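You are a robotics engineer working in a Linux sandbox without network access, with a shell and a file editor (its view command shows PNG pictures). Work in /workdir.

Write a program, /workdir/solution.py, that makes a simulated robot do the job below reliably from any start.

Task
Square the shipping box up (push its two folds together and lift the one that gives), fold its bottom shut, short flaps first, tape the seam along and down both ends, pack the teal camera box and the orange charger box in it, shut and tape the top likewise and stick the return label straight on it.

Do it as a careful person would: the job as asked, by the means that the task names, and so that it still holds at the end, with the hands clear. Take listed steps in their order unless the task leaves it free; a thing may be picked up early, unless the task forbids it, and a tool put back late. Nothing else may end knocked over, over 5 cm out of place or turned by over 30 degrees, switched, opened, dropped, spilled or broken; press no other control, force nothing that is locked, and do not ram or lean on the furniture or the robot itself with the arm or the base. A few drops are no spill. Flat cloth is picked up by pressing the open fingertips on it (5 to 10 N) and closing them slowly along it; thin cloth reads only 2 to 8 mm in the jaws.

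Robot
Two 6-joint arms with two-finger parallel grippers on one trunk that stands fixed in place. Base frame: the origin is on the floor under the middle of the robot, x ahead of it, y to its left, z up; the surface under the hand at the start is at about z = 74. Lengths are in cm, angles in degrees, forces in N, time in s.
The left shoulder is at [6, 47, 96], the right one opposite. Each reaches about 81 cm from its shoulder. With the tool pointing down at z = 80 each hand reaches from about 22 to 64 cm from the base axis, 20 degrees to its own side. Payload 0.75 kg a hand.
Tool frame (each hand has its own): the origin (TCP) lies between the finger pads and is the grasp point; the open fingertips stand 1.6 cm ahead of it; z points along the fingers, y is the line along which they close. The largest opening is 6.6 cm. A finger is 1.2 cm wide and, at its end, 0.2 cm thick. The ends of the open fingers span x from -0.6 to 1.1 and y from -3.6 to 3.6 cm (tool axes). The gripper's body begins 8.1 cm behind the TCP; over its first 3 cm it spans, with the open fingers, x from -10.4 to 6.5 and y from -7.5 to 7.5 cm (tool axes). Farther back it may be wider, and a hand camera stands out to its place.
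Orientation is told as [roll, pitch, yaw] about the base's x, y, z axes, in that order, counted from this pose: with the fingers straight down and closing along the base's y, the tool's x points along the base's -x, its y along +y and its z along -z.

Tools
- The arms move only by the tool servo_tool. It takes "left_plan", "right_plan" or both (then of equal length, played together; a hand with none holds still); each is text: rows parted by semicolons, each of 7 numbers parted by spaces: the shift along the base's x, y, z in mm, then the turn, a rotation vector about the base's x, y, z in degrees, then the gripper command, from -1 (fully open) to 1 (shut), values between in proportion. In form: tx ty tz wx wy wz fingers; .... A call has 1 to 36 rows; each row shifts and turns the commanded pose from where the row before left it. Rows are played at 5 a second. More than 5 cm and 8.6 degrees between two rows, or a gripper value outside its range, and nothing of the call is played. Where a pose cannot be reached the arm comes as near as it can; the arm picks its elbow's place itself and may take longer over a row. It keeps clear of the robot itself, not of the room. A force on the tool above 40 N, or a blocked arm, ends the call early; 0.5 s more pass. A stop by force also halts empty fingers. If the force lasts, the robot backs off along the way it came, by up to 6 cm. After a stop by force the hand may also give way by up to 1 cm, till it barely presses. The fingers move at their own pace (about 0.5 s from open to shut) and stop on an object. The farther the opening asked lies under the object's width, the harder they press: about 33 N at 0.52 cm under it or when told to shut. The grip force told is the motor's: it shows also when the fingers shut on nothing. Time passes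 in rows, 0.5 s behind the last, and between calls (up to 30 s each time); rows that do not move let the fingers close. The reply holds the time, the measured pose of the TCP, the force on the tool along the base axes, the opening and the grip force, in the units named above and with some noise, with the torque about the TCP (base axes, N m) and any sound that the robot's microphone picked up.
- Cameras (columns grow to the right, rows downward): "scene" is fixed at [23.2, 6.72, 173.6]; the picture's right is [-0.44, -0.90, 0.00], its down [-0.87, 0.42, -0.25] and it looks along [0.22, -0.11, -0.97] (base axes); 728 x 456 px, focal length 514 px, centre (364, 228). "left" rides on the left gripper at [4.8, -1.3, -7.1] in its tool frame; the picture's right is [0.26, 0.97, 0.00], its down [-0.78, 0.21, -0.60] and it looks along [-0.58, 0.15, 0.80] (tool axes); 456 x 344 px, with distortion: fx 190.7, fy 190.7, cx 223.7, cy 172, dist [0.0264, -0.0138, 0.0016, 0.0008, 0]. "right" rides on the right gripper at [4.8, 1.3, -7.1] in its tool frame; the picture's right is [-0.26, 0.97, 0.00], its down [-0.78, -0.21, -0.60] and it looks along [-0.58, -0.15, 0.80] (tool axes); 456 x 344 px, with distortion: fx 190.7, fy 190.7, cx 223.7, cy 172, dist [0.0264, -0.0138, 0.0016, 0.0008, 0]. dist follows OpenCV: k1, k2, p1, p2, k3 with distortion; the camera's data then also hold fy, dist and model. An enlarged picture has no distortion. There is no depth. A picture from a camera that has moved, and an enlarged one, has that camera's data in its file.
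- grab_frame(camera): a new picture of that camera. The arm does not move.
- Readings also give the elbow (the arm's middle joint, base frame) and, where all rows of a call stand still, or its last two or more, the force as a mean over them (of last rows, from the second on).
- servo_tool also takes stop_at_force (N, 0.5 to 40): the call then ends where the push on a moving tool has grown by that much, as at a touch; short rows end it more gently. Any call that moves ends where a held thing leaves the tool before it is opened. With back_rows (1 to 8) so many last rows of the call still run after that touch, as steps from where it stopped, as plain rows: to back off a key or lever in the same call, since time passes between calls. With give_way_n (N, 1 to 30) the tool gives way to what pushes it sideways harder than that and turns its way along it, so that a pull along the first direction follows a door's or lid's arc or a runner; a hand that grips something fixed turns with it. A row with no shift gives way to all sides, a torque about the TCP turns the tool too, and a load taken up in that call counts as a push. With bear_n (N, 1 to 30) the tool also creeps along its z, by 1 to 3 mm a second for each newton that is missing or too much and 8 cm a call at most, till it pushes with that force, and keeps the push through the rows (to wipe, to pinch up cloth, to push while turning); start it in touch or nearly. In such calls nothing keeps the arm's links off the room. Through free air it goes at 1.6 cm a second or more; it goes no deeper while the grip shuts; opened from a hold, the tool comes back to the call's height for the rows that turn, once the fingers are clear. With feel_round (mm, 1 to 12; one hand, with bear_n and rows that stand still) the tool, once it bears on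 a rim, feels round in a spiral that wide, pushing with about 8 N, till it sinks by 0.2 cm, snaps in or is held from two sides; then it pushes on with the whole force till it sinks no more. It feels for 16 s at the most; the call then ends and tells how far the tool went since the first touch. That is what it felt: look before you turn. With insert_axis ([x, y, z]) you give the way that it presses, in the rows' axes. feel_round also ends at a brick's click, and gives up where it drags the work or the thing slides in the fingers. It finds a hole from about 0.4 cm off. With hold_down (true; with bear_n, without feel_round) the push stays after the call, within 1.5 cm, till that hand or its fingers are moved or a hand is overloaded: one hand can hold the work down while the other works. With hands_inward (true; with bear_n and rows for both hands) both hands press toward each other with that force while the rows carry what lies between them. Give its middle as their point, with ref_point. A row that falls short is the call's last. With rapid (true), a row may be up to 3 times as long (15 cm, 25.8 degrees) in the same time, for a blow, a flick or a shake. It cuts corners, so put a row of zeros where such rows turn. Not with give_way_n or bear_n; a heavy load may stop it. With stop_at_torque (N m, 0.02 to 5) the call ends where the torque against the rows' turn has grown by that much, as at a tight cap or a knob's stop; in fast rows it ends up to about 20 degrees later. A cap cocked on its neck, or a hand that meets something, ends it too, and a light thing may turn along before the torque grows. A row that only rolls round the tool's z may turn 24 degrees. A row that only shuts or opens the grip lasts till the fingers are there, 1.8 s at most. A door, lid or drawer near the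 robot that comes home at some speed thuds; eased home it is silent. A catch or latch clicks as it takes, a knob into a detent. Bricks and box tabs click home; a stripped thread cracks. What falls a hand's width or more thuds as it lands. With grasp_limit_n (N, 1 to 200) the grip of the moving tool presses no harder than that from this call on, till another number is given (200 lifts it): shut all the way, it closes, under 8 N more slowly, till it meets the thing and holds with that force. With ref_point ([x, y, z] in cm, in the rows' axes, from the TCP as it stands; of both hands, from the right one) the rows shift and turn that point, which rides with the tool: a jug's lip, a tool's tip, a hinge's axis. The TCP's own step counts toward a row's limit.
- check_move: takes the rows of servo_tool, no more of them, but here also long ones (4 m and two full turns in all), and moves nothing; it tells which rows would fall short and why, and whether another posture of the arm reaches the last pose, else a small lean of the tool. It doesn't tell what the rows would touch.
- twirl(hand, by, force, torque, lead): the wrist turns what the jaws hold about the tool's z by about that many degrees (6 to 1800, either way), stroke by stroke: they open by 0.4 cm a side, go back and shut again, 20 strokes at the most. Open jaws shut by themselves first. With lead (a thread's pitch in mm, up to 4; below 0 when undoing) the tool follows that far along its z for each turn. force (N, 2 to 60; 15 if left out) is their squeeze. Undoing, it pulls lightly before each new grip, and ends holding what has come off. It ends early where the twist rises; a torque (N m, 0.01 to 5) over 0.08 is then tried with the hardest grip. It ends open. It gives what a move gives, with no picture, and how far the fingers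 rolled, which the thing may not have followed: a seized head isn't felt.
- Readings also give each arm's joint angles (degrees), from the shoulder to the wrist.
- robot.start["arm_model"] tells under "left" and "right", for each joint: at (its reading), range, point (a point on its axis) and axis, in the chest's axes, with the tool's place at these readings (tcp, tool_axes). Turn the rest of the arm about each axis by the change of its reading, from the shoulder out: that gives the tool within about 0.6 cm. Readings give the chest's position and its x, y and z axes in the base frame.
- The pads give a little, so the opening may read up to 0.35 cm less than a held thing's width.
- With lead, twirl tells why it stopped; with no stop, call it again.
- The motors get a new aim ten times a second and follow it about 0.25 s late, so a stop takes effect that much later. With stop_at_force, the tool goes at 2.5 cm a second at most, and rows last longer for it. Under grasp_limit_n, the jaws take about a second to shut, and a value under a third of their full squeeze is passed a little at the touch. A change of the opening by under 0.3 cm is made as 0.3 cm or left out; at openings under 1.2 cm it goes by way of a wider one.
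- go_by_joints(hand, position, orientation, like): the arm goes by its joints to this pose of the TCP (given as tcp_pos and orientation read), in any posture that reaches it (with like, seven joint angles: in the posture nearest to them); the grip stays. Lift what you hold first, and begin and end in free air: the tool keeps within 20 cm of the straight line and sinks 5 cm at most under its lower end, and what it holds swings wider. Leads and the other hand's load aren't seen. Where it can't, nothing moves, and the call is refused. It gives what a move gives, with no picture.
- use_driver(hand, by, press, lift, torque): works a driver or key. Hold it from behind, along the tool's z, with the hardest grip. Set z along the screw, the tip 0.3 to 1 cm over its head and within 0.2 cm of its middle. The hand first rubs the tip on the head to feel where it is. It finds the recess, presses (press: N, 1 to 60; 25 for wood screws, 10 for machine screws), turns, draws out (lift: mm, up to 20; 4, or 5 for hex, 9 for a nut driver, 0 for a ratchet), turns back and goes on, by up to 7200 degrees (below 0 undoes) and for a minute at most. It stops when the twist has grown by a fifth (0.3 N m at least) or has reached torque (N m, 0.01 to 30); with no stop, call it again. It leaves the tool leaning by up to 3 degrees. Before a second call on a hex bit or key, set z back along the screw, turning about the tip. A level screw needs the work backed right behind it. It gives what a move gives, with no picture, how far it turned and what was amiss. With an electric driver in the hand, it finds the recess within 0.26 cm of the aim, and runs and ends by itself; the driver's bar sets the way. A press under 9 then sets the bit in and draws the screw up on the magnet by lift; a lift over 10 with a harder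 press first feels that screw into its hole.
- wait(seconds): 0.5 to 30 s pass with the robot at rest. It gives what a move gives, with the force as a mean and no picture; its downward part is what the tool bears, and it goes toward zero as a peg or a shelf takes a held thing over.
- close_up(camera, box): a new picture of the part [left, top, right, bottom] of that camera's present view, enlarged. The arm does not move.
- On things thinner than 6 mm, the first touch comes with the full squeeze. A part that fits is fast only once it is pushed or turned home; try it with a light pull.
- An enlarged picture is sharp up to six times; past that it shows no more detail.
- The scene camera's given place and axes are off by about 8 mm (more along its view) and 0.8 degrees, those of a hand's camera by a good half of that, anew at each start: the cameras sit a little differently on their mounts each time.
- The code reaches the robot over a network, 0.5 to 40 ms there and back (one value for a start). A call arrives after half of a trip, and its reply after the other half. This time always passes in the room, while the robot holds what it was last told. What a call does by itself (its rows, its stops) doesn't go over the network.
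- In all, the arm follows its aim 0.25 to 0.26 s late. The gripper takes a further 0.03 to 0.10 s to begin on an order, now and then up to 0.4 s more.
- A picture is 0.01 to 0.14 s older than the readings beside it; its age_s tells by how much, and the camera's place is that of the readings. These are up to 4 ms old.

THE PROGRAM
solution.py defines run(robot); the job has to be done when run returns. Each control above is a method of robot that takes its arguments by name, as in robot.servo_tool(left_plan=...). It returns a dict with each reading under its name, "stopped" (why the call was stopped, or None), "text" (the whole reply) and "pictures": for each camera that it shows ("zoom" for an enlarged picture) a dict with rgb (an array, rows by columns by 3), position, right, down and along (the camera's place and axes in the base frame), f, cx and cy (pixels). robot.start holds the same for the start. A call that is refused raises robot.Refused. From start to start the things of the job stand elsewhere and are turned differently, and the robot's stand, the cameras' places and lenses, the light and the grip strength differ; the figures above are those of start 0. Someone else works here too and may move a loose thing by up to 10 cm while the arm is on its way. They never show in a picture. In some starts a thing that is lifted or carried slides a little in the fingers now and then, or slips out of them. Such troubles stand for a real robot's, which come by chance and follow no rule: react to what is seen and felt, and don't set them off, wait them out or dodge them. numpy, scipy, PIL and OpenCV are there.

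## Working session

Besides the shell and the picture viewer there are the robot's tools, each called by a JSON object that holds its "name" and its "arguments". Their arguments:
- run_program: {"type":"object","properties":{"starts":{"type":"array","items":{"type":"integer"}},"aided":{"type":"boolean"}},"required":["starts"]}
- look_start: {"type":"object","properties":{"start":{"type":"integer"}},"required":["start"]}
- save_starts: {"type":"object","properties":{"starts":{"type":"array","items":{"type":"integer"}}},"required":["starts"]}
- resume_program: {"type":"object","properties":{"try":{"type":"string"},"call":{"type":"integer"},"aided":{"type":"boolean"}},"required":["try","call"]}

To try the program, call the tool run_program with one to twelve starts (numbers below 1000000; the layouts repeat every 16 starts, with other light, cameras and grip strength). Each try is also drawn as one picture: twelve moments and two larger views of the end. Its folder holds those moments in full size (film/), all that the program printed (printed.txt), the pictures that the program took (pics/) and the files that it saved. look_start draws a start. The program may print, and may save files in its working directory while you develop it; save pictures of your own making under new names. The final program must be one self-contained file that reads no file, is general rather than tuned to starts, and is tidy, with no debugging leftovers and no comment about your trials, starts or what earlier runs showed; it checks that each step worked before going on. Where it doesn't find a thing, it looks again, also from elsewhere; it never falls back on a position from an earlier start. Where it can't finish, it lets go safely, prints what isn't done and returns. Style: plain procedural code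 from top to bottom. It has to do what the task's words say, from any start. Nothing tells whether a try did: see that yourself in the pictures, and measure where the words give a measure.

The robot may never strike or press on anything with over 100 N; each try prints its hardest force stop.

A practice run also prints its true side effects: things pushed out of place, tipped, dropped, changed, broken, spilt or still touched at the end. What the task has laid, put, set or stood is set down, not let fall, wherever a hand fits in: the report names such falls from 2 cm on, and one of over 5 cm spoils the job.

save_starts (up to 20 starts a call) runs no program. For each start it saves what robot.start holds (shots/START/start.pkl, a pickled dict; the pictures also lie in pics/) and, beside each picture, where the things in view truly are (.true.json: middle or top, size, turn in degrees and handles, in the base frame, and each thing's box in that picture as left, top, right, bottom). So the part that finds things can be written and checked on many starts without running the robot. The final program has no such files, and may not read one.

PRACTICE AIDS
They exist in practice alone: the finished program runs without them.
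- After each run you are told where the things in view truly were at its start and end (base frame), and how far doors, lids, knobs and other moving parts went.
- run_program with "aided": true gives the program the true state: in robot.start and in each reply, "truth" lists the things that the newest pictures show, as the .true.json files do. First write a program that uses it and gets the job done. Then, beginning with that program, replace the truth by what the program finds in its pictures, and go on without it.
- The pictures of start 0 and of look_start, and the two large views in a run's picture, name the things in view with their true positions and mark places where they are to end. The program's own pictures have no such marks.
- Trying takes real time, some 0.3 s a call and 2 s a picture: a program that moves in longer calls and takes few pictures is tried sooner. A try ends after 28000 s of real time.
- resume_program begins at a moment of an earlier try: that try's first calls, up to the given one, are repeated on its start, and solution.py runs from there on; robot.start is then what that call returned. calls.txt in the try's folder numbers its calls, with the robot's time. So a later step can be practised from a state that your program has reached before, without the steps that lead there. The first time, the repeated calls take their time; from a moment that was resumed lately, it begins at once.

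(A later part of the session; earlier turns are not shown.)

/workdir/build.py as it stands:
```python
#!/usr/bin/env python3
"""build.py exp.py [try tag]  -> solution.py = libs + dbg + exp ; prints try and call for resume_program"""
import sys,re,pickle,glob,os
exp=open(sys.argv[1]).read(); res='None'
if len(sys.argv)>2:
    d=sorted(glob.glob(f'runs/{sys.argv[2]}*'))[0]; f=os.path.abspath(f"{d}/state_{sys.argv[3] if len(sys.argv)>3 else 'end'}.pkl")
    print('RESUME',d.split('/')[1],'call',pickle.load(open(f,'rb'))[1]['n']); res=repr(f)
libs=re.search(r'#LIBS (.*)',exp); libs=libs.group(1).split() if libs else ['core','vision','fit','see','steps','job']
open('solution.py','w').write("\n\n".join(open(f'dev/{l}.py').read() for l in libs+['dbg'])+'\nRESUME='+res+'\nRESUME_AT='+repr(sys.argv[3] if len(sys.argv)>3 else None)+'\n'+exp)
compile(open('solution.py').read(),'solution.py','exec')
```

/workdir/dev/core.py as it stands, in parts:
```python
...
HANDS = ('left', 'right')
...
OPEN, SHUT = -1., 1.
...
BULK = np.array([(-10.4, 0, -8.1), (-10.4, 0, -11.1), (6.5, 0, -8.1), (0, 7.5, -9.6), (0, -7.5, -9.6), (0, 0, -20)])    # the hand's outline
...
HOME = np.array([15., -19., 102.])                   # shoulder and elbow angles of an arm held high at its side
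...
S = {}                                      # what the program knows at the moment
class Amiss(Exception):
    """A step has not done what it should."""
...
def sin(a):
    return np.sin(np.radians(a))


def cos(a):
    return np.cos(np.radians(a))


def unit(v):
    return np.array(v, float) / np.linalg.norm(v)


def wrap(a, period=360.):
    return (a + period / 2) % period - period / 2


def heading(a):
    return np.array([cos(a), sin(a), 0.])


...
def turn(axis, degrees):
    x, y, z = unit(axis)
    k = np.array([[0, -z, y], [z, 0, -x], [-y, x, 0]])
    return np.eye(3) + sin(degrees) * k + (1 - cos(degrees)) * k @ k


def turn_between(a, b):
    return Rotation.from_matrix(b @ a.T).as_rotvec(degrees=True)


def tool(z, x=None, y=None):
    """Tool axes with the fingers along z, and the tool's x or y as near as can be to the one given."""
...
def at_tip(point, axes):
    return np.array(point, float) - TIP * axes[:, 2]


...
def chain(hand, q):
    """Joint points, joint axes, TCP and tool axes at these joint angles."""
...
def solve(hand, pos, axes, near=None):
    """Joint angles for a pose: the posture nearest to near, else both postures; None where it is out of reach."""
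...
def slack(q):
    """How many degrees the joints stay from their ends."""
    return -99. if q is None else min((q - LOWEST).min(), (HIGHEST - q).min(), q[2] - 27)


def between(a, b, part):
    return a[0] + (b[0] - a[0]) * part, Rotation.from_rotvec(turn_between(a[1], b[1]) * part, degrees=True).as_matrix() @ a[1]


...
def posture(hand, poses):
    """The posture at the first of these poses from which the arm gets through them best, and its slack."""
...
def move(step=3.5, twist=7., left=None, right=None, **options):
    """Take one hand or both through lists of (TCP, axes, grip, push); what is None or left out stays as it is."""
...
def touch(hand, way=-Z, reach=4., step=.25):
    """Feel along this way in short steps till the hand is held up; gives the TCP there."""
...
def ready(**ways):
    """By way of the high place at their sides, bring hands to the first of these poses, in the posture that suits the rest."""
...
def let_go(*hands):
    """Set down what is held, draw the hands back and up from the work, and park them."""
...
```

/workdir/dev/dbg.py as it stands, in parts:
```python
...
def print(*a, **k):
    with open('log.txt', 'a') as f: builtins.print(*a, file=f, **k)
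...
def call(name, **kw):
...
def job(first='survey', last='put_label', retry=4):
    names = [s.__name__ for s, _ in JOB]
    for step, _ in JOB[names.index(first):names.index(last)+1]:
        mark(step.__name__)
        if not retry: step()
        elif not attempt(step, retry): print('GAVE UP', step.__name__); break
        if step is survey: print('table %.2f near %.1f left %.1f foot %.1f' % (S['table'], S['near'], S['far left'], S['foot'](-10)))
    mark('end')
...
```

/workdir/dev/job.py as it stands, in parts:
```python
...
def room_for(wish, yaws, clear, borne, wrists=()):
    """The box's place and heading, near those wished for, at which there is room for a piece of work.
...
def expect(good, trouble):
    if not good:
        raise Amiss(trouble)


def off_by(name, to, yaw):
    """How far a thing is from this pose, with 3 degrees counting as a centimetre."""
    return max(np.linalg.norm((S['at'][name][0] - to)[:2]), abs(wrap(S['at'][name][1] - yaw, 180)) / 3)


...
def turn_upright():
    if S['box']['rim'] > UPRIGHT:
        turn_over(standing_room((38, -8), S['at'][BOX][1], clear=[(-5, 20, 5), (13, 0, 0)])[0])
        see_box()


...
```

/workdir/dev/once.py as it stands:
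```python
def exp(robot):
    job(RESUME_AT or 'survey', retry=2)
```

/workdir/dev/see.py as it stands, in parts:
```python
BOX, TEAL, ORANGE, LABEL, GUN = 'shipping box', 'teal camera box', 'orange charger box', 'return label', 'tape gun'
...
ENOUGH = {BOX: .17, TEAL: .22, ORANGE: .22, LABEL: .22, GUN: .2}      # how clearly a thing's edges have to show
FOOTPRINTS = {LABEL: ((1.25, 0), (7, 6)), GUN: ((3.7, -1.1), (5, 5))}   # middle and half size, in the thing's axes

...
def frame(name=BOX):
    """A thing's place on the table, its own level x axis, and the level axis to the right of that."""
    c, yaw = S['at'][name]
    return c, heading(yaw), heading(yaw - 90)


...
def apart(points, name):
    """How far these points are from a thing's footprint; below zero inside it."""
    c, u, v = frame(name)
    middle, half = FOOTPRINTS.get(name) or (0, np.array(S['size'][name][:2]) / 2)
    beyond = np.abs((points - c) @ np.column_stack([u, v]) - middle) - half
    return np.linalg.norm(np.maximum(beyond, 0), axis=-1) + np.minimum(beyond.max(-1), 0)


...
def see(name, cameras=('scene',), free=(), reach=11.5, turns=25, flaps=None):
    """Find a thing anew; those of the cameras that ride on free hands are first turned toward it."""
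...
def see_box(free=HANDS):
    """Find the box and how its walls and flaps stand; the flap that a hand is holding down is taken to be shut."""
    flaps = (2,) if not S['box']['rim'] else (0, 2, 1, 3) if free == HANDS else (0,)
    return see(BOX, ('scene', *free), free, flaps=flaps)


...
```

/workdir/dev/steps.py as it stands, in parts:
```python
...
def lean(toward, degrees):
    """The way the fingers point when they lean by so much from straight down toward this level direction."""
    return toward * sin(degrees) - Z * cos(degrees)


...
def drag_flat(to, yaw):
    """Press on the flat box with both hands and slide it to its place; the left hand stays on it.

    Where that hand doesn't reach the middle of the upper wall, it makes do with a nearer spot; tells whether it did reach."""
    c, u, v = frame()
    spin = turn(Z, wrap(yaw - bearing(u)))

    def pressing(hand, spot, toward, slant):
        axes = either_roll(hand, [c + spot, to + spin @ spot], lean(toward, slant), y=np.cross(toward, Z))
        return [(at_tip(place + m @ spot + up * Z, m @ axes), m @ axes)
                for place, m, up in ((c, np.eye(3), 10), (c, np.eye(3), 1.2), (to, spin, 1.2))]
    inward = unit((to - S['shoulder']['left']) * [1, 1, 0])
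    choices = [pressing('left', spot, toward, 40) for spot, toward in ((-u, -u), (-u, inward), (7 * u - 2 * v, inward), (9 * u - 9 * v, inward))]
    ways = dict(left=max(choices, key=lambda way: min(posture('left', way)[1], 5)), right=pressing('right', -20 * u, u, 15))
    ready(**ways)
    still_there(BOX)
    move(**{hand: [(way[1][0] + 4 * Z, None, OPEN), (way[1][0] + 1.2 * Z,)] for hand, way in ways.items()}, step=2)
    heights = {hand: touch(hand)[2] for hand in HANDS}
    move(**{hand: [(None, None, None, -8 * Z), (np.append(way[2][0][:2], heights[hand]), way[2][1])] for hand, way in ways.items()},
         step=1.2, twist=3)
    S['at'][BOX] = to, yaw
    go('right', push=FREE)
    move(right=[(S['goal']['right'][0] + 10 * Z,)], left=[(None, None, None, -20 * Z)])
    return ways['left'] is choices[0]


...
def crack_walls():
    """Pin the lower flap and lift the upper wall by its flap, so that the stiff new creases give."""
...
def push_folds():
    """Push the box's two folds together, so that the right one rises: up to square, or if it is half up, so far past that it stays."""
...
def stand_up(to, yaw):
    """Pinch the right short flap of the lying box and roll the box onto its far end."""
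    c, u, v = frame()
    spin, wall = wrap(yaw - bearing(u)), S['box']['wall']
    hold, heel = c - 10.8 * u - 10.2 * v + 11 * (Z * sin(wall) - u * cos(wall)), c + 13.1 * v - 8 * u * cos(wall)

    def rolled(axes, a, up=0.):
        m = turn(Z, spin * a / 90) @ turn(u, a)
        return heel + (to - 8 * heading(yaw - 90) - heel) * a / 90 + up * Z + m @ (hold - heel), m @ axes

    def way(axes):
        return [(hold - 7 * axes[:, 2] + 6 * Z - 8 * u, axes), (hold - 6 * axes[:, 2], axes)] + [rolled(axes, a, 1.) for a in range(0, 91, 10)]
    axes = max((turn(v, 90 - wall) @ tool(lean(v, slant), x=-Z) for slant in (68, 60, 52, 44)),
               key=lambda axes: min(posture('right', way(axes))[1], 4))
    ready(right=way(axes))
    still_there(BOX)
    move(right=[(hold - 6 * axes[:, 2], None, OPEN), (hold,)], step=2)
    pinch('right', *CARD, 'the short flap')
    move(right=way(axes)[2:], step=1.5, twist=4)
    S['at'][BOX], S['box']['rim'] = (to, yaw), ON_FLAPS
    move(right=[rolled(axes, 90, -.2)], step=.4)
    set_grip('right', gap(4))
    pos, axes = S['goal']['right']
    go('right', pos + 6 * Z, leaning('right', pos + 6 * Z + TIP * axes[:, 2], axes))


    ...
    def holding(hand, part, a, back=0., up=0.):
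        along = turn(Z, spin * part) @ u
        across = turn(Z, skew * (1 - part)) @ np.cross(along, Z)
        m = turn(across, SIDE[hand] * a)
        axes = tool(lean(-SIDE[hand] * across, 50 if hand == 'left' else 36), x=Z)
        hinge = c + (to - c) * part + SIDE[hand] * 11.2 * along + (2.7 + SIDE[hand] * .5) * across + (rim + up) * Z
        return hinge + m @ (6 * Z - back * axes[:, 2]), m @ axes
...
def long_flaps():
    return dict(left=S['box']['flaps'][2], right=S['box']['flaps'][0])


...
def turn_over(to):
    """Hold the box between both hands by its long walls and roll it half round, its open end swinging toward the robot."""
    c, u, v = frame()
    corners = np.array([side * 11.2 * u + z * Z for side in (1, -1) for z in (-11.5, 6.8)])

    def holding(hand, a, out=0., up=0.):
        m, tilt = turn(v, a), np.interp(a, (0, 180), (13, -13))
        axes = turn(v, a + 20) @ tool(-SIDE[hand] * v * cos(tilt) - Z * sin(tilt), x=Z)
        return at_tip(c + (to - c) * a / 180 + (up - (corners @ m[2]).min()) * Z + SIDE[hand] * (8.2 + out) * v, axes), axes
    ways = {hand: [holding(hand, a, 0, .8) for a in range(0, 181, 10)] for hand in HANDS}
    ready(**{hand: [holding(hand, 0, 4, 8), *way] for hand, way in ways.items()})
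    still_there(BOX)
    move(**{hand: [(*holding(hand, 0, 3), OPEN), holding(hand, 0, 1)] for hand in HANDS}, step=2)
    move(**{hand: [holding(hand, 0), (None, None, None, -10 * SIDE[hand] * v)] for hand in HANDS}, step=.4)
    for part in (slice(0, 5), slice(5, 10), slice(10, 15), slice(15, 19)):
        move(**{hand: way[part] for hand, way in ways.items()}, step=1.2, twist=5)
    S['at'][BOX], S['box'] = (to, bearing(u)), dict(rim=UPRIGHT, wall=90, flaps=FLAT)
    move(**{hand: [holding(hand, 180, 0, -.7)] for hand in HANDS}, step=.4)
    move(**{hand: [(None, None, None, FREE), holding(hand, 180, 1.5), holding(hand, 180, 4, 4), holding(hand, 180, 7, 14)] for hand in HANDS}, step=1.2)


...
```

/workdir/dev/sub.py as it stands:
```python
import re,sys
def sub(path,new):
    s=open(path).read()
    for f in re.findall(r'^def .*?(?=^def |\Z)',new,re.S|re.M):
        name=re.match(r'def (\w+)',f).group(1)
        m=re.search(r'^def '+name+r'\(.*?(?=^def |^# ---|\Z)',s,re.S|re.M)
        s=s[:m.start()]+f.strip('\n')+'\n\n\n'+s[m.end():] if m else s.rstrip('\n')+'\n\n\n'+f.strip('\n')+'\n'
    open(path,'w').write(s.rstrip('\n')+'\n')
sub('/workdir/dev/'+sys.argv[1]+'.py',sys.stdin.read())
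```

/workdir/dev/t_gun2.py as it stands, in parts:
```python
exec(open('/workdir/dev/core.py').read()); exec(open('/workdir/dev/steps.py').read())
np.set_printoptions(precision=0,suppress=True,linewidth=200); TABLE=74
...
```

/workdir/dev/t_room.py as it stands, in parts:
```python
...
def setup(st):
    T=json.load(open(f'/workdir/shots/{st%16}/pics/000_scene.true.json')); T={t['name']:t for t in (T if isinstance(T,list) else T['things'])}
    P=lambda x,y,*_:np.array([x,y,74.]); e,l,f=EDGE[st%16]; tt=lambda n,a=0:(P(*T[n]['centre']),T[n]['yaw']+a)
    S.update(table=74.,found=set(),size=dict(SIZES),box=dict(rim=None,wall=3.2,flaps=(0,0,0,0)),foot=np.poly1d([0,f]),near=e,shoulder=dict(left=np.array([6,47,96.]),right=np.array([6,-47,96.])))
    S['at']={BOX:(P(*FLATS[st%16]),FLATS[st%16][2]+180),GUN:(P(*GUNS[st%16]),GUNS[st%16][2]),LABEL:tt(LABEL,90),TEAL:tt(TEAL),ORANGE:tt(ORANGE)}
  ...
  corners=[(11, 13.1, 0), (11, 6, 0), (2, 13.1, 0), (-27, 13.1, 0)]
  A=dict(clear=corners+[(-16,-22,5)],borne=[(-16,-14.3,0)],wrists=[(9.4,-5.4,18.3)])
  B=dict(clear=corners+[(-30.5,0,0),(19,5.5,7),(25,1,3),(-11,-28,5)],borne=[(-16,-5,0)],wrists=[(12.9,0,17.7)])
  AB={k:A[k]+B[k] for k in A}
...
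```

```bash
cd /workdir; sed -i 's/(-16,-22,5)\]/(-16,-21,5)]/; s/(-11,-28,5)/(-3,-19,5)/' dev/t_room.py; python3 dev/t_room.py; grep -n "def stand_up" -A3 dev/steps.py | head -5
```

```text
0 [54. 18.] 43.5 -3.0 96  | 42.5 -3.0 96  | 42.5 -3.0 96 
1 [65. 12.] 44.5 -3.0 102  | 43.5 -3.0 96  | 44.5 -3.0 102 
2 [52. 15.] 41.5 -7.0 96  | 39.5 -6.0 96  | 40.5 -7.0 102 
3 [61. 30.] 43.5 -3.0 96  | 43.5 -3.0 96  | 43.5 -3.0 96 
4 [58. 17.] 43.5 -4.0 96  | 43.5 -4.0 96  | 43.5 -4.0 96 
5 [62. 22.] 43.5 -3.0 96  | 43.5 -3.0 96  | 43.5 -3.0 96 
6 [58. 19.] 42.5 -3.0 96  | 42.5 -3.0 96  | 42.5 -3.0 96 
7 [61. 14.] 43.0 -5.0 96  | 43.0 -5.0 96  | 43.0 -5.0 96 
8 [54.  8.] 37.0 -6.5 108  | 40.0 -11.5 90  | 43.5 11.0 102 
9 [51. 15.] 42.0 -7.0 90 foot0.3 | 40.5 -10.5 90  | 39.0 -9.5 96 body1.2
10 [58. 27.] 42.5 -3.0 96  | 42.5 -3.0 96  | 42.5 -3.0 96 
11 [59. 12.] 40.5 -3.0 102  | 40.5 -3.0 102  | 40.5 -3.0 102 
12 [62. 21.] 43.5 -3.0 96  | 43.5 -3.0 96  | 43.5 -3.0 96 
13 [61. 14.] 43.0 -3.0 102  | 41.5 -3.0 96  | 43.0 -3.0 102 
14 [57. 24.] 43.5 -3.0 96  | 43.5 -3.0 96  | 43.5 -3.0 96 
15 [52. 19.] 42.5 -3.0 96  | 40.5 -3.0 96  | 40.5 -3.0 96 
149:def stand_up(to, yaw):
150-    """Pinch the right short flap of the lying box and roll the box onto its far end."""
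151-    c, u, v = frame()
152-    spin, wall = wrap(yaw - bearing(u)), S['box']['wall']
```

```bash
cd /workdir; python3 dev/sub.py core <<'E'
def trace(hand, poses, q):
    """The least slack of the joints, and of the hand to the robot's own base, on the way through these poses from posture q."""
    least = slack(q)
    for a, b in zip(poses, poses[1:]):
        count = 1 + int(max(np.linalg.norm(b[0] - a[0]) / 3, np.linalg.norm(turn_between(a[1], b[1])) / 8))
        for k in range(count):
            pos, axes = between(a, b, (k + 1) / count)
            q, last = solve(hand, pos, axes, q), q
            if q is None:
                return -99.
            if pos[0] < 40 and pos[2] < 92:
                pos, axes = chain(hand, q - S['offset'][hand])[2:]
            x, _, z = (pos + BULK @ axes.T).T
            least = min(least, slack(q), 45 - np.abs(q - last).max(), 6 * np.maximum(x - 17.8, z - 83).min())
    return least
E
python3 dev/sub.py steps <<'E'
def pinning(c, u, v):
    """The poses in which the right fingertips come down on the lower long flap of the flat box."""
    pin = c - 8.3 * u - 8.3 * v
    ways = [[(at_tip(pin + off, axes), axes) for off in (5 * Z - 3 * v, 1.6 * Z, .4 * Z)]
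            for slant in (42, 38, 35, 32, 29) for axes in [tool(lean(unit(v + .3 * u), slant), x=-u)]]
    return max(ways, key=lambda way: min(posture('right', way)[1], 3))[:2]


def bend_back_flap():
    """Wedge a finger under the upper long flap on the robot's side and bend it back till it stands up by itself."""
    c, u, v = frame()
    edge, hinge = c - 16 * u - 13.1 * v, c - 16 * u - 5.1 * v + .9 * Z

    def wedging(point, slant):
        axes = tool(lean(v, slant), x=-u)
        return at_tip(point, axes) + 3.3 * axes[:, 1] * np.sign(axes[2, 1]), axes
    slant = max((50, 46, 42, 38, 34, 30), key=lambda slant: min(posture('right', [wedging(edge - 1.2 * v + up * Z, slant) for up in (6, -.4)])[1], 3))
    at, axes = lambda point: wedging(point, slant)[0], wedging(edge, slant)[1]
    ready(right=[(at(edge - 8 * u + 15 * Z), axes), (at(edge), axes), (at(edge + 12 * v + 6 * Z), axes), *pinning(c, u, v)])
    move(right=[(at(edge - 1.2 * v + 6 * Z), None, OPEN), (at(edge - 1.2 * v + 1.2 * Z),)], step=2)
    down = touch('right')
    off = Z * (down - at(edge))[2]
    move(right=[(down + .7 * Z,), (down + .2 * Z,), (down + .2 * Z + 2.3 * v,)], step=.4)
    move(right=[(down + .9 * Z + 2.3 * v,), (down + Z + 3.7 * v,)], step=.3)
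    arc = lambda a: at(hinge + 6 * (Z * sin(a) - v * cos(a))) + off
    move(right=[(arc(a),) for a in range(10, 161, 10)], step=1.1)
    call('wait', seconds=3)
    move(right=[(arc(a),) for a in (140, 120, 100, 80)] + [(arc(60) - 3 * v,)], step=2)
    S['box']['flaps'] = (0, 0, -88, 0)
E
sed -i "s/right=pressing('right', -20 \* u, u, 15))/right=pressing('right', 2 * v - 20 * u, u, 15))/" dev/steps.py
python3 dev/sub.py job <<'E'
def flat_room(wish, yaws, creasing):
    """Where the flat box has room for its creases to be loosened, or for its folds to be pushed."""
    rim = [(11, 0, 0), (11, 6, 0), *((along, 13.1, 0) for along in (11, 2, -8, -18, -27))]
    if creasing:
        return room_for(wish, yaws, rim + [(-16, -21, 5)], [(-16, -14.3, 0)], [(7, -5.4, 21)])
    return room_for(wish, yaws, rim + [(-30.5, 0, 0), (19, 5.5, 7), (19, 10, 8), (25, 1, 3), (-3, -19, 5)], [(-16, -5, 0)], [(12.9, 0, 17.7)])


def slide_flat(to, yaw, stay=False):
    """Slide the flat box to this place; with stay, the left hand goes on holding it there."""
    for near in (1.8, 2.2, 3):
        pinned = drag_flat(to, yaw) and stay
        if pinned:
            see_box(free=('right',))
            if off_by(BOX, to, yaw) < near:
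                return
        let_go()
        see_box()
        if not stay and off_by(BOX, to, yaw) < near:
            return
    raise Amiss('the flat box does not slide to its place')


def loosen_creases():
    """Slide the flat box to where both hands can work on it, and break in its creases."""
    to, yaw = flat_room((43.5, -3), FLAT_HEADINGS, False)
    slide_flat(*flat_room(to[:2], (yaw, *FLAT_HEADINGS), True), stay=True)
    crack_walls()
    see_box()
    expect(S['box']['wall'] >= 7 or long_flaps()['left'] < -55, 'the creases have not given')


def square_up():
    for _ in range(3):
        if S['box']['wall'] < 7:
            loosen_creases()
        if S['box']['wall'] < 20:
            c, yaw = S['at'][BOX]
            to, yaw = flat_room(c[:2], (np.clip(yaw, 88, 104), *FLAT_HEADINGS), False)
            if off_by(BOX, to, yaw) > 2.5:
                slide_flat(to, yaw)
        if S['box']['wall'] < 70:
            push_folds()
            see_box()
    expect(70 <= S['box']['wall'] <= 110, 'the box is not square')
E
sed -i '1s/^/FLAT_HEADINGS = (96, 90, 102, 108)\n\n\n/' dev/job.py; sed -i "s/    expect(S\['box'\]\['wall'\] >= 7 or long_flaps()\['left'\] < -55, 'the creases have not given')//" dev/job.py; python3 - <<'E'
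import re
p='/workdir/dev/job.py'; s=open(p).read(); s=re.sub(r'\n{4,}','\n\n\n',s); open(p,'w').write(s)
E
python3 build.py dev/once.py; (V=1 python3 dry.py 8 9 > /tmp/d1.txt &  V=1 python3 dry.py 15 2 > /tmp/d2.txt; wait); cat /tmp/d1.txt /tmp/d2.txt | grep -v "\] tape" | sed 's/[a-z_]*:[0-9]*: L table [-0-9.]*;//g' | cut -c1-700
```

```text
turn_over:1484 L [-8.3 18.7  8. ] 0.8
turn_over:1485 L [-8.6 19.3  7.8] 0.6
turn_over:1485 L [-8.8 19.8  7.6] 0.5
turn_over:1485 L [-9.1 20.4  7.4] 0.5
turn_over:1485 L [-8.7 18.2  7.8] 0.6
== 8 t=1200  39.0 -14.0 102 | 36.5 -10.0 108 | 39.0 -14.0 102 | 38.0 -6.0 90 | 42.0 -6.0 160 | 42.0 -6.0 160 | 42.0 -11.0 174 | 38.0 -8.0 174 | 35.0 1.0 180 | 44.0 -11.5 174
   slide_flat/ slide_flat/ crack_walls/bend_back_flap:1047: R body 17.3; crack_walls:1050: R body 16.8; crack_walls:1052: R body 17.5; crack_walls:1062: R body 15.8;   stand_up:1134: right fast -43.0; stand_up:1136: right LIMIT3 -27.2; stand_up:1138: right LIMIT3 -26.8; stand_up:1139: right LIMIT3 -26.5; stand_up:1141: right LIMIT3 -28.8; see_box/see/peer:908: right LIMIT3 -33.3; fold_short_flaps:1208: R other arm 2.0; turn_over:1484: L label 0.8; turn_over:1485: L label 0.5
turn_over:1479 L [ 0.4 26.3  7.1] 0.7
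turn_over:1485 L [-7.5 20.6  4. ] 0.7
turn_over:1485 L [-7.7 21.1  3.8] 0.1
turn_over:1485 L [-7.6 21.9  4.7] 0.0
turn_over:1485 L [-7.6 22.7  5. ] 0.0
turn_over:1485 L [-7.6 23.3  6. ] 0.0
turn_over:1485 L [-7.5 24.   7. ] 0.0
turn_over:1485 L [-7.3 21.7  7.4] 0.0
== 9 t=1130  39.0 -12.0 96 | 42.0 -8.0 90 | 40.0 -11.5 90 | 39.0 -6.0 90 | 41.5 -6.0 160 | 41.5 -6.0 160 | 42.0 -11.0 174 | 37.5 -10.0 174 | 36.0 -0.5 180 | 42.0 -11.5 174
   slide_flat/ crack_walls/bend_back_flap:1047: R body 17.7; crack_walls:1062: R body 17.5; slide_flat/ push_folds:1100: R gun 0.0; push_folds:1103: R gun 0.0; push_folds:1105: R gun 0.5;   stand_up/ready:1132: R wall -67.0; stand_up:1134: right LIMIT5 -0.1; stand_up:1135: right LIMIT5 -0.1; turn_over:1479: L label 0.7; turn_over:1485: L label 0.0; spread_long_flaps/pinch_long_flaps:1303: L other arm 1.4; spread_long_flaps/pinch_long_flaps:1303: R other arm 1.6; spread_long_flaps:1304: right fast -37.2
turn_over:1485 L [-7.5 24.7  7.9] 0.7
== 15 t=1122  42.5 -9.0 96 | 41.5 -8.0 96 | 41.5 -9.0 96 | 39.0 -6.0 90 | 42.0 -6.0 160 | 42.0 -6.0 160 | 42.0 -11.0 174 | 38.0 -8.0 174 | 36.0 1.0 180 | 44.0 -11.5 174
   slide_flat/ crack_walls/bend_back_flap:1047: R body 17.3; push_folds:1100: R gun 0.7;   stand_up:1134: right LIMIT5 -0.7; stand_up:1135: right LIMIT5 -0.7; fold_short_flaps:1208: R other arm 2.0; turn_over:1485: L label 0.7
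set_aside/move_item:1515 L [28.   6.7  7.8] 0.7
set_aside/move_item:1515 L [28.   6.7  7. ] 0.8
turn_over:1485 L [-7.8 21.2  3.9] 0.3
turn_over:1485 L [-7.7 21.9  4.9] 0.0
turn_over:1485 L [-7.7 22.7  5.2] 0.0
turn_over:1485 L [-7.6 23.4  6.1] 0.0
turn_over:1485 L [-7.6 24.   7.1] 0.0
turn_over:1485 L [-7.3 21.7  7.5] 0.0
== 2 t=1149  39.5 -7.0 108 | 39.5 -7.0 108 | 39.5 -7.0 108 | 39.0 -6.0 90 | 42.0 -6.0 160 | 42.0 -6.0 160 | 42.0 -11.0 174 | 40.5 -11.5 174 | 39.8 -1.5 180 | 44.0 -11.5 174
   set_aside/move_item:1515: L label 0.7; slide_flat/drag_flat:1801: L body 15.8; slide_flat/let_go:1806: L body 14.9; slide_flat/ slide_flat/   stand_up:1136: right LIMIT3 -21.3; stand_up:1138: right LIMIT3 -21.1; stand_up:1139: right LIMIT3 -20.8; stand_up:1141: right LIMIT3 -22.2; see_box/see/peer:908: right LIMIT3 -25.0; fold_short_flaps:1208: R other arm 2.0; turn_over:1485: L label 0.0
```

```bash
cd /workdir; cat > /tmp/a.py <<'E'
exec(open('/workdir/dev/t_room.py').read().split("if __name__")[0])
setup(3); S['offset']=dict.fromkeys(HANDS,np.zeros(6)); S['joints']={h:np.append(HOME,[0,90,0]) for h in HANDS}
def test(c,yaw0,to,yaw,wall=78):
    u,v=heading(yaw0),heading(yaw0-90); spin=wrap(yaw-yaw0)
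    hold, heel = c - 10.8 * u - 10.2 * v + 11 * (Z * sin(wall) - u * cos(wall)), c + 13.1 * v - 8 * u * cos(wall)
    def rolled(axes, a, up=0.):
        m = turn(Z, spin * a / 90) @ turn(u, a)
        return heel + (to - 8 * heading(yaw - 90) - heel) * a / 90 + up * Z + m @ (hold - heel), m @ axes
    way=lambda axes:[(hold - 7 * axes[:, 2] + 6 * Z - 8 * u, axes), (hold - 6 * axes[:, 2], axes)] + [rolled(axes, a, 1.) for a in range(0, 91, 10)]
    return ' '.join('%3d'%max(posture('right',way(turn(v, 90 - wall) @ tool(lean(v, slant), x=side*Z)))[1],-99) for side in (-1,1) for slant in (76,68, 60, 52, 44,36))
for cx,cy,y0 in ((43.5,-8,92),(39,-19,102),(39.5,-12,108),(40,-16,90),(41.5,-14,96),(38,2,66),(41,-11,85)):
    for to,yaw in (((39,-6),90),((40,-10),90),((41,-8),110)):
        print(cx,cy,y0,to,yaw,test(np.array([cx,cy,74.]),y0,np.array([*to,74.]),yaw))
E
python3 /tmp/a.py
```

```text
43.5 -8 92 (39, -6) 90  -7  -1   5   7   1  -5 -19  -8   0   5   1  -5
43.5 -8 92 (40, -10) 90  -7  -1   5   8   1  -5 -19  -8   0   5   1  -5
43.5 -8 92 (41, -8) 110  -7 -99 -99 -99 -99 -99 -19 -99 -99 -99 -99 -99
39 -19 102 (39, -6) 90 -99 -99 -39 -13 -40  -5 -99 -99 -99 -10 -40 -26
39 -19 102 (40, -10) 90 -99 -99 -39 -13 -46  -5 -99 -99 -99 -12 -46 -26
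39 -19 102 (41, -8) 110 -99 -99 -99 -99 -99 -99 -99 -99 -99 -99 -99 -99
39.5 -12 108 (39, -6) 90 -15 -20 -26 -44 -31  -5 -15 -99 -99 -99 -31 -31
39.5 -12 108 (40, -10) 90 -14 -19 -24 -44 -35  -5 -15 -99 -99 -99 -34 -31
39.5 -12 108 (41, -8) 110 -11 -99 -99 -99 -99 -99 -15 -99 -99 -99 -99 -99
40 -16 90 (39, -6) 90 -15 -12  -4   4   1  -5 -25 -15  -6  -2   1  -5
40 -16 90 (40, -10) 90 -14 -12  -4   4   1  -5 -25 -15  -6  -2   1  -5
40 -16 90 (41, -8) 110 -11 -99 -99 -99 -99 -99 -25 -99 -99 -99 -99 -99
41.5 -14 96 (39, -6) 90 -15 -13  -6   1   1  -8 -24 -12   0   5   1  -8
41.5 -14 96 (40, -10) 90 -14 -13  -6   1   1  -8 -24 -12   0   5   1  -8
41.5 -14 96 (41, -8) 110 -11 -99 -99 -99 -99 -99 -24 -99 -99 -99 -99 -99
38 2 66 (39, -6) 90  -8  -1   7   7   1  -5 -29 -22 -12  -2   1  -5
38 2 66 (40, -10) 90  -8  -1   7   8   1  -5 -29 -22 -12  -2   1  -5
38 2 66 (41, -8) 110  -8 -99 -99 -99 -99 -99 -29 -99 -99 -99 -99 -99
41 -11 85 (39, -6) 90  -6   0   5   7   1  -5 -24 -15  -6  -2   1  -5
41 -11 85 (40, -10) 90  -6   0   5   8   1  -5 -24 -15  -6  -2   1  -5
41 -11 85 (41, -8) 110  -6 -99 -99 -99 -99 -99 -24 -99 -99 -99 -99 -99
```

```bash
cd /workdir; python3 - <<'E'
p='/workdir/dev/see.py'; s=open(p).read()
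s=s.replace("FOOTPRINTS = {LABEL: ((1.25, 0), (7, 6)), GUN: ((3.7, -1.1), (5, 5))}   # middle and half size, in the thing's axes","FOOTPRINTS = {LABEL: ((1.25, 0), (7, 6), 0), GUN: ((3.7, -1.1), 0, 5.4)}    # middle, half size and a round rim, in the thing's axes")
s=s.replace("middle, half = FOOTPRINTS.get(name) or (0, np.array(S['size'][name][:2]) / 2)","middle, half, rim = FOOTPRINTS.get(name) or (0, np.array(S['size'][name][:2]) / 2, 0)")
s=s.replace("+ np.minimum(beyond.max(-1), 0)\n","+ np.minimum(beyond.max(-1), 0) - rim\n")
open(p,'w').write(s)
p='/workdir/dev/job.py'; s=open(p).read()
s=s.replace("FLAT_HEADINGS = (96, 90, 102, 108)","FLAT_HEADINGS = (96, 90, 84)")
s=s.replace("slide_flat(*flat_room(to[:2], (yaw, *FLAT_HEADINGS), True), stay=True)","slide_flat(*flat_room(to[:2], (yaw, *FLAT_HEADINGS, 102, 108), True), stay=True)")
s=s.replace("np.clip(yaw, 88, 104)","np.clip(yaw, 84, 98)")
s=s.replace("(-30.5, 0, 0), (19, 5.5, 7)","(-30.5, 3.6, 0), (19, 5.5, 7)")
s=s.replace("clear=[(-5, 20, 5), (13, 0, 0)]","clear=[(-7.6, 21, 4), (-2, 22, 5), (13, 0, 0)]")
open(p,'w').write(s)
p='/workdir/dev/steps.py'; s=open(p).read()
s=s.replace("holding(hand, 180, 1.5), holding(hand, 180, 4, 4), holding(hand, 180, 7, 14)]","holding(hand, 180, 1.5), holding(hand, 180, 2, 6), holding(hand, 180, 7, 14)]")
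s=s.replace("ready(**{hand: [holding(hand, 0, 4, 8), *way]","ready(**{hand: [holding(hand, 0, 3, 8), *way]").replace("[(*holding(hand, 0, 3), OPEN), holding(hand, 0, 1)]","[(*holding(hand, 0, 2), OPEN), holding(hand, 0, 1)]")
s=s.replace("axes = max((turn(v, 90 - wall) @ tool(lean(v, slant), x=-Z) for slant in (68, 60, 52, 44)),","axes = max((turn(v, 90 - wall) @ tool(lean(v, slant), x=side * Z) for side in (-1, 1) for slant in (60, 56, 52, 48)),")
open(p,'w').write(s)
E
python3 build.py dev/once.py; (V=1 python3 dry.py 8 9 11 > /tmp/d1.txt &  V=1 python3 dry.py 15 2 13 > /tmp/d2.txt; wait); cat /tmp/d1.txt /tmp/d2.txt | grep -v "\] tape" | grep -v "^[a-z_/]*:[0-9]* L" | sed 's/[a-z_/]*:[0-9]*: L table [-0-9.]*;//g; s/fold_short_flaps:[0-9]*: R other arm 2.0;//' | cut -c1-700
```

```text
== 8 t=1185  39.5 -11.5 96 | 37.0 -9.5 108 | 39.0 -13.0 98 | 38.0 -6.0 90 | 42.0 -6.0 160 | 42.0 -6.0 160 | 42.0 -11.0 174 | 36.0 -8.0 174 | 35.0 1.0 180 | 44.0 -11.5 174
     crack_walls/bend_back_flap:1047: R body 17.3; crack_walls:1050: R body 17.0; crack_walls:1052: R body 17.7; crack_walls:1062: R body 16.2;   stand_up:1134: right fast -41.8; stand_up:1134: right LIMIT5 -7.7; stand_up:1135: right LIMIT5 -7.7; stand_up:1136: right LIMIT5 -2.8; fold_short_flaps:1208: R other arm 2.0
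== 9 t=1130  39.0 -12.0 90 | 42.0 -8.0 90 | 39.0 -12.0 90 | 39.0 -6.0 90 | 41.5 -6.0 160 | 41.5 -6.0 160 | 42.0 -11.0 174 | 36.0 -11.5 174 | 36.0 -0.5 180 | 42.0 -11.5 174
    crack_walls/bend_back_flap:1047: R body 17.7; crack_walls:1062: R body 17.5;  push_folds:1100: R gun 0.1;   stand_up/ready:1132: R wall -67.6; turn_over:1479: L label 0.7; turn_over:1485: L label 0.4; spread_long_flaps/pinch_long_flaps:1303: L other arm 1.3; spread_long_flaps/pinch_long_flaps:1303: R other arm 1.6; spread_long_flaps:1304: right fast -37.6
== 11 t=1128  43.0 -8.0 96 | 42.0 -8.0 96 | 42.0 -8.0 96 | 39.0 -6.0 90 | 42.0 -6.0 160 | 42.0 -6.0 160 | 42.0 -11.0 174 | 40.0 -8.0 174 | 40.0 1.0 180 | 44.0 -11.5 174
     crack_walls/bend_back_flap:1047: R body 17.3;   fold_short_flaps:1208: R other arm 2.0
== 15 t=1121  42.5 -9.0 96 | 41.5 -8.0 96 | 41.5 -9.0 96 | 39.0 -6.0 90 | 42.0 -6.0 160 | 42.0 -6.0 160 | 42.0 -11.0 174 | 38.0 -9.5 174 | 36.0 1.0 180 | 44.0 -11.5 174
    crack_walls/bend_back_flap:1047: R body 17.3;   fold_short_flaps:1208: R other arm 2.0
== 2 t=1154  40.0 -12.0 96 | 41.5 -8.0 96 | 40.0 -12.0 96 | 39.0 -6.0 90 | 42.0 -6.0 160 | 42.0 -6.0 160 | 42.0 -11.0 174 | 40.5 -13.5 174 | 39.8 -1.5 180 | 44.0 -11.5 174
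   set_aside/move_item:1515: L label 0.7;   crack_walls/bend_back_flap:1047: R body 17.3;   stand_up:1134: right LIMIT5 -2.9; stand_up:1135: right LIMIT5 -2.9;  turn_over:1485: L label 0.5
== 13 t=1161  41.5 -3.0 96 | 41.5 -3.0 108 | 41.5 -3.0 98 | 39.0 -6.0 90 | 44.0 -6.0 160 | 44.0 -6.0 160 | 43.5 -11.0 174 | 43.5 -8.0 174 | 43.0 1.0 180 | 44.0 -11.5 174
      push_folds:1111: L table 0.2
```

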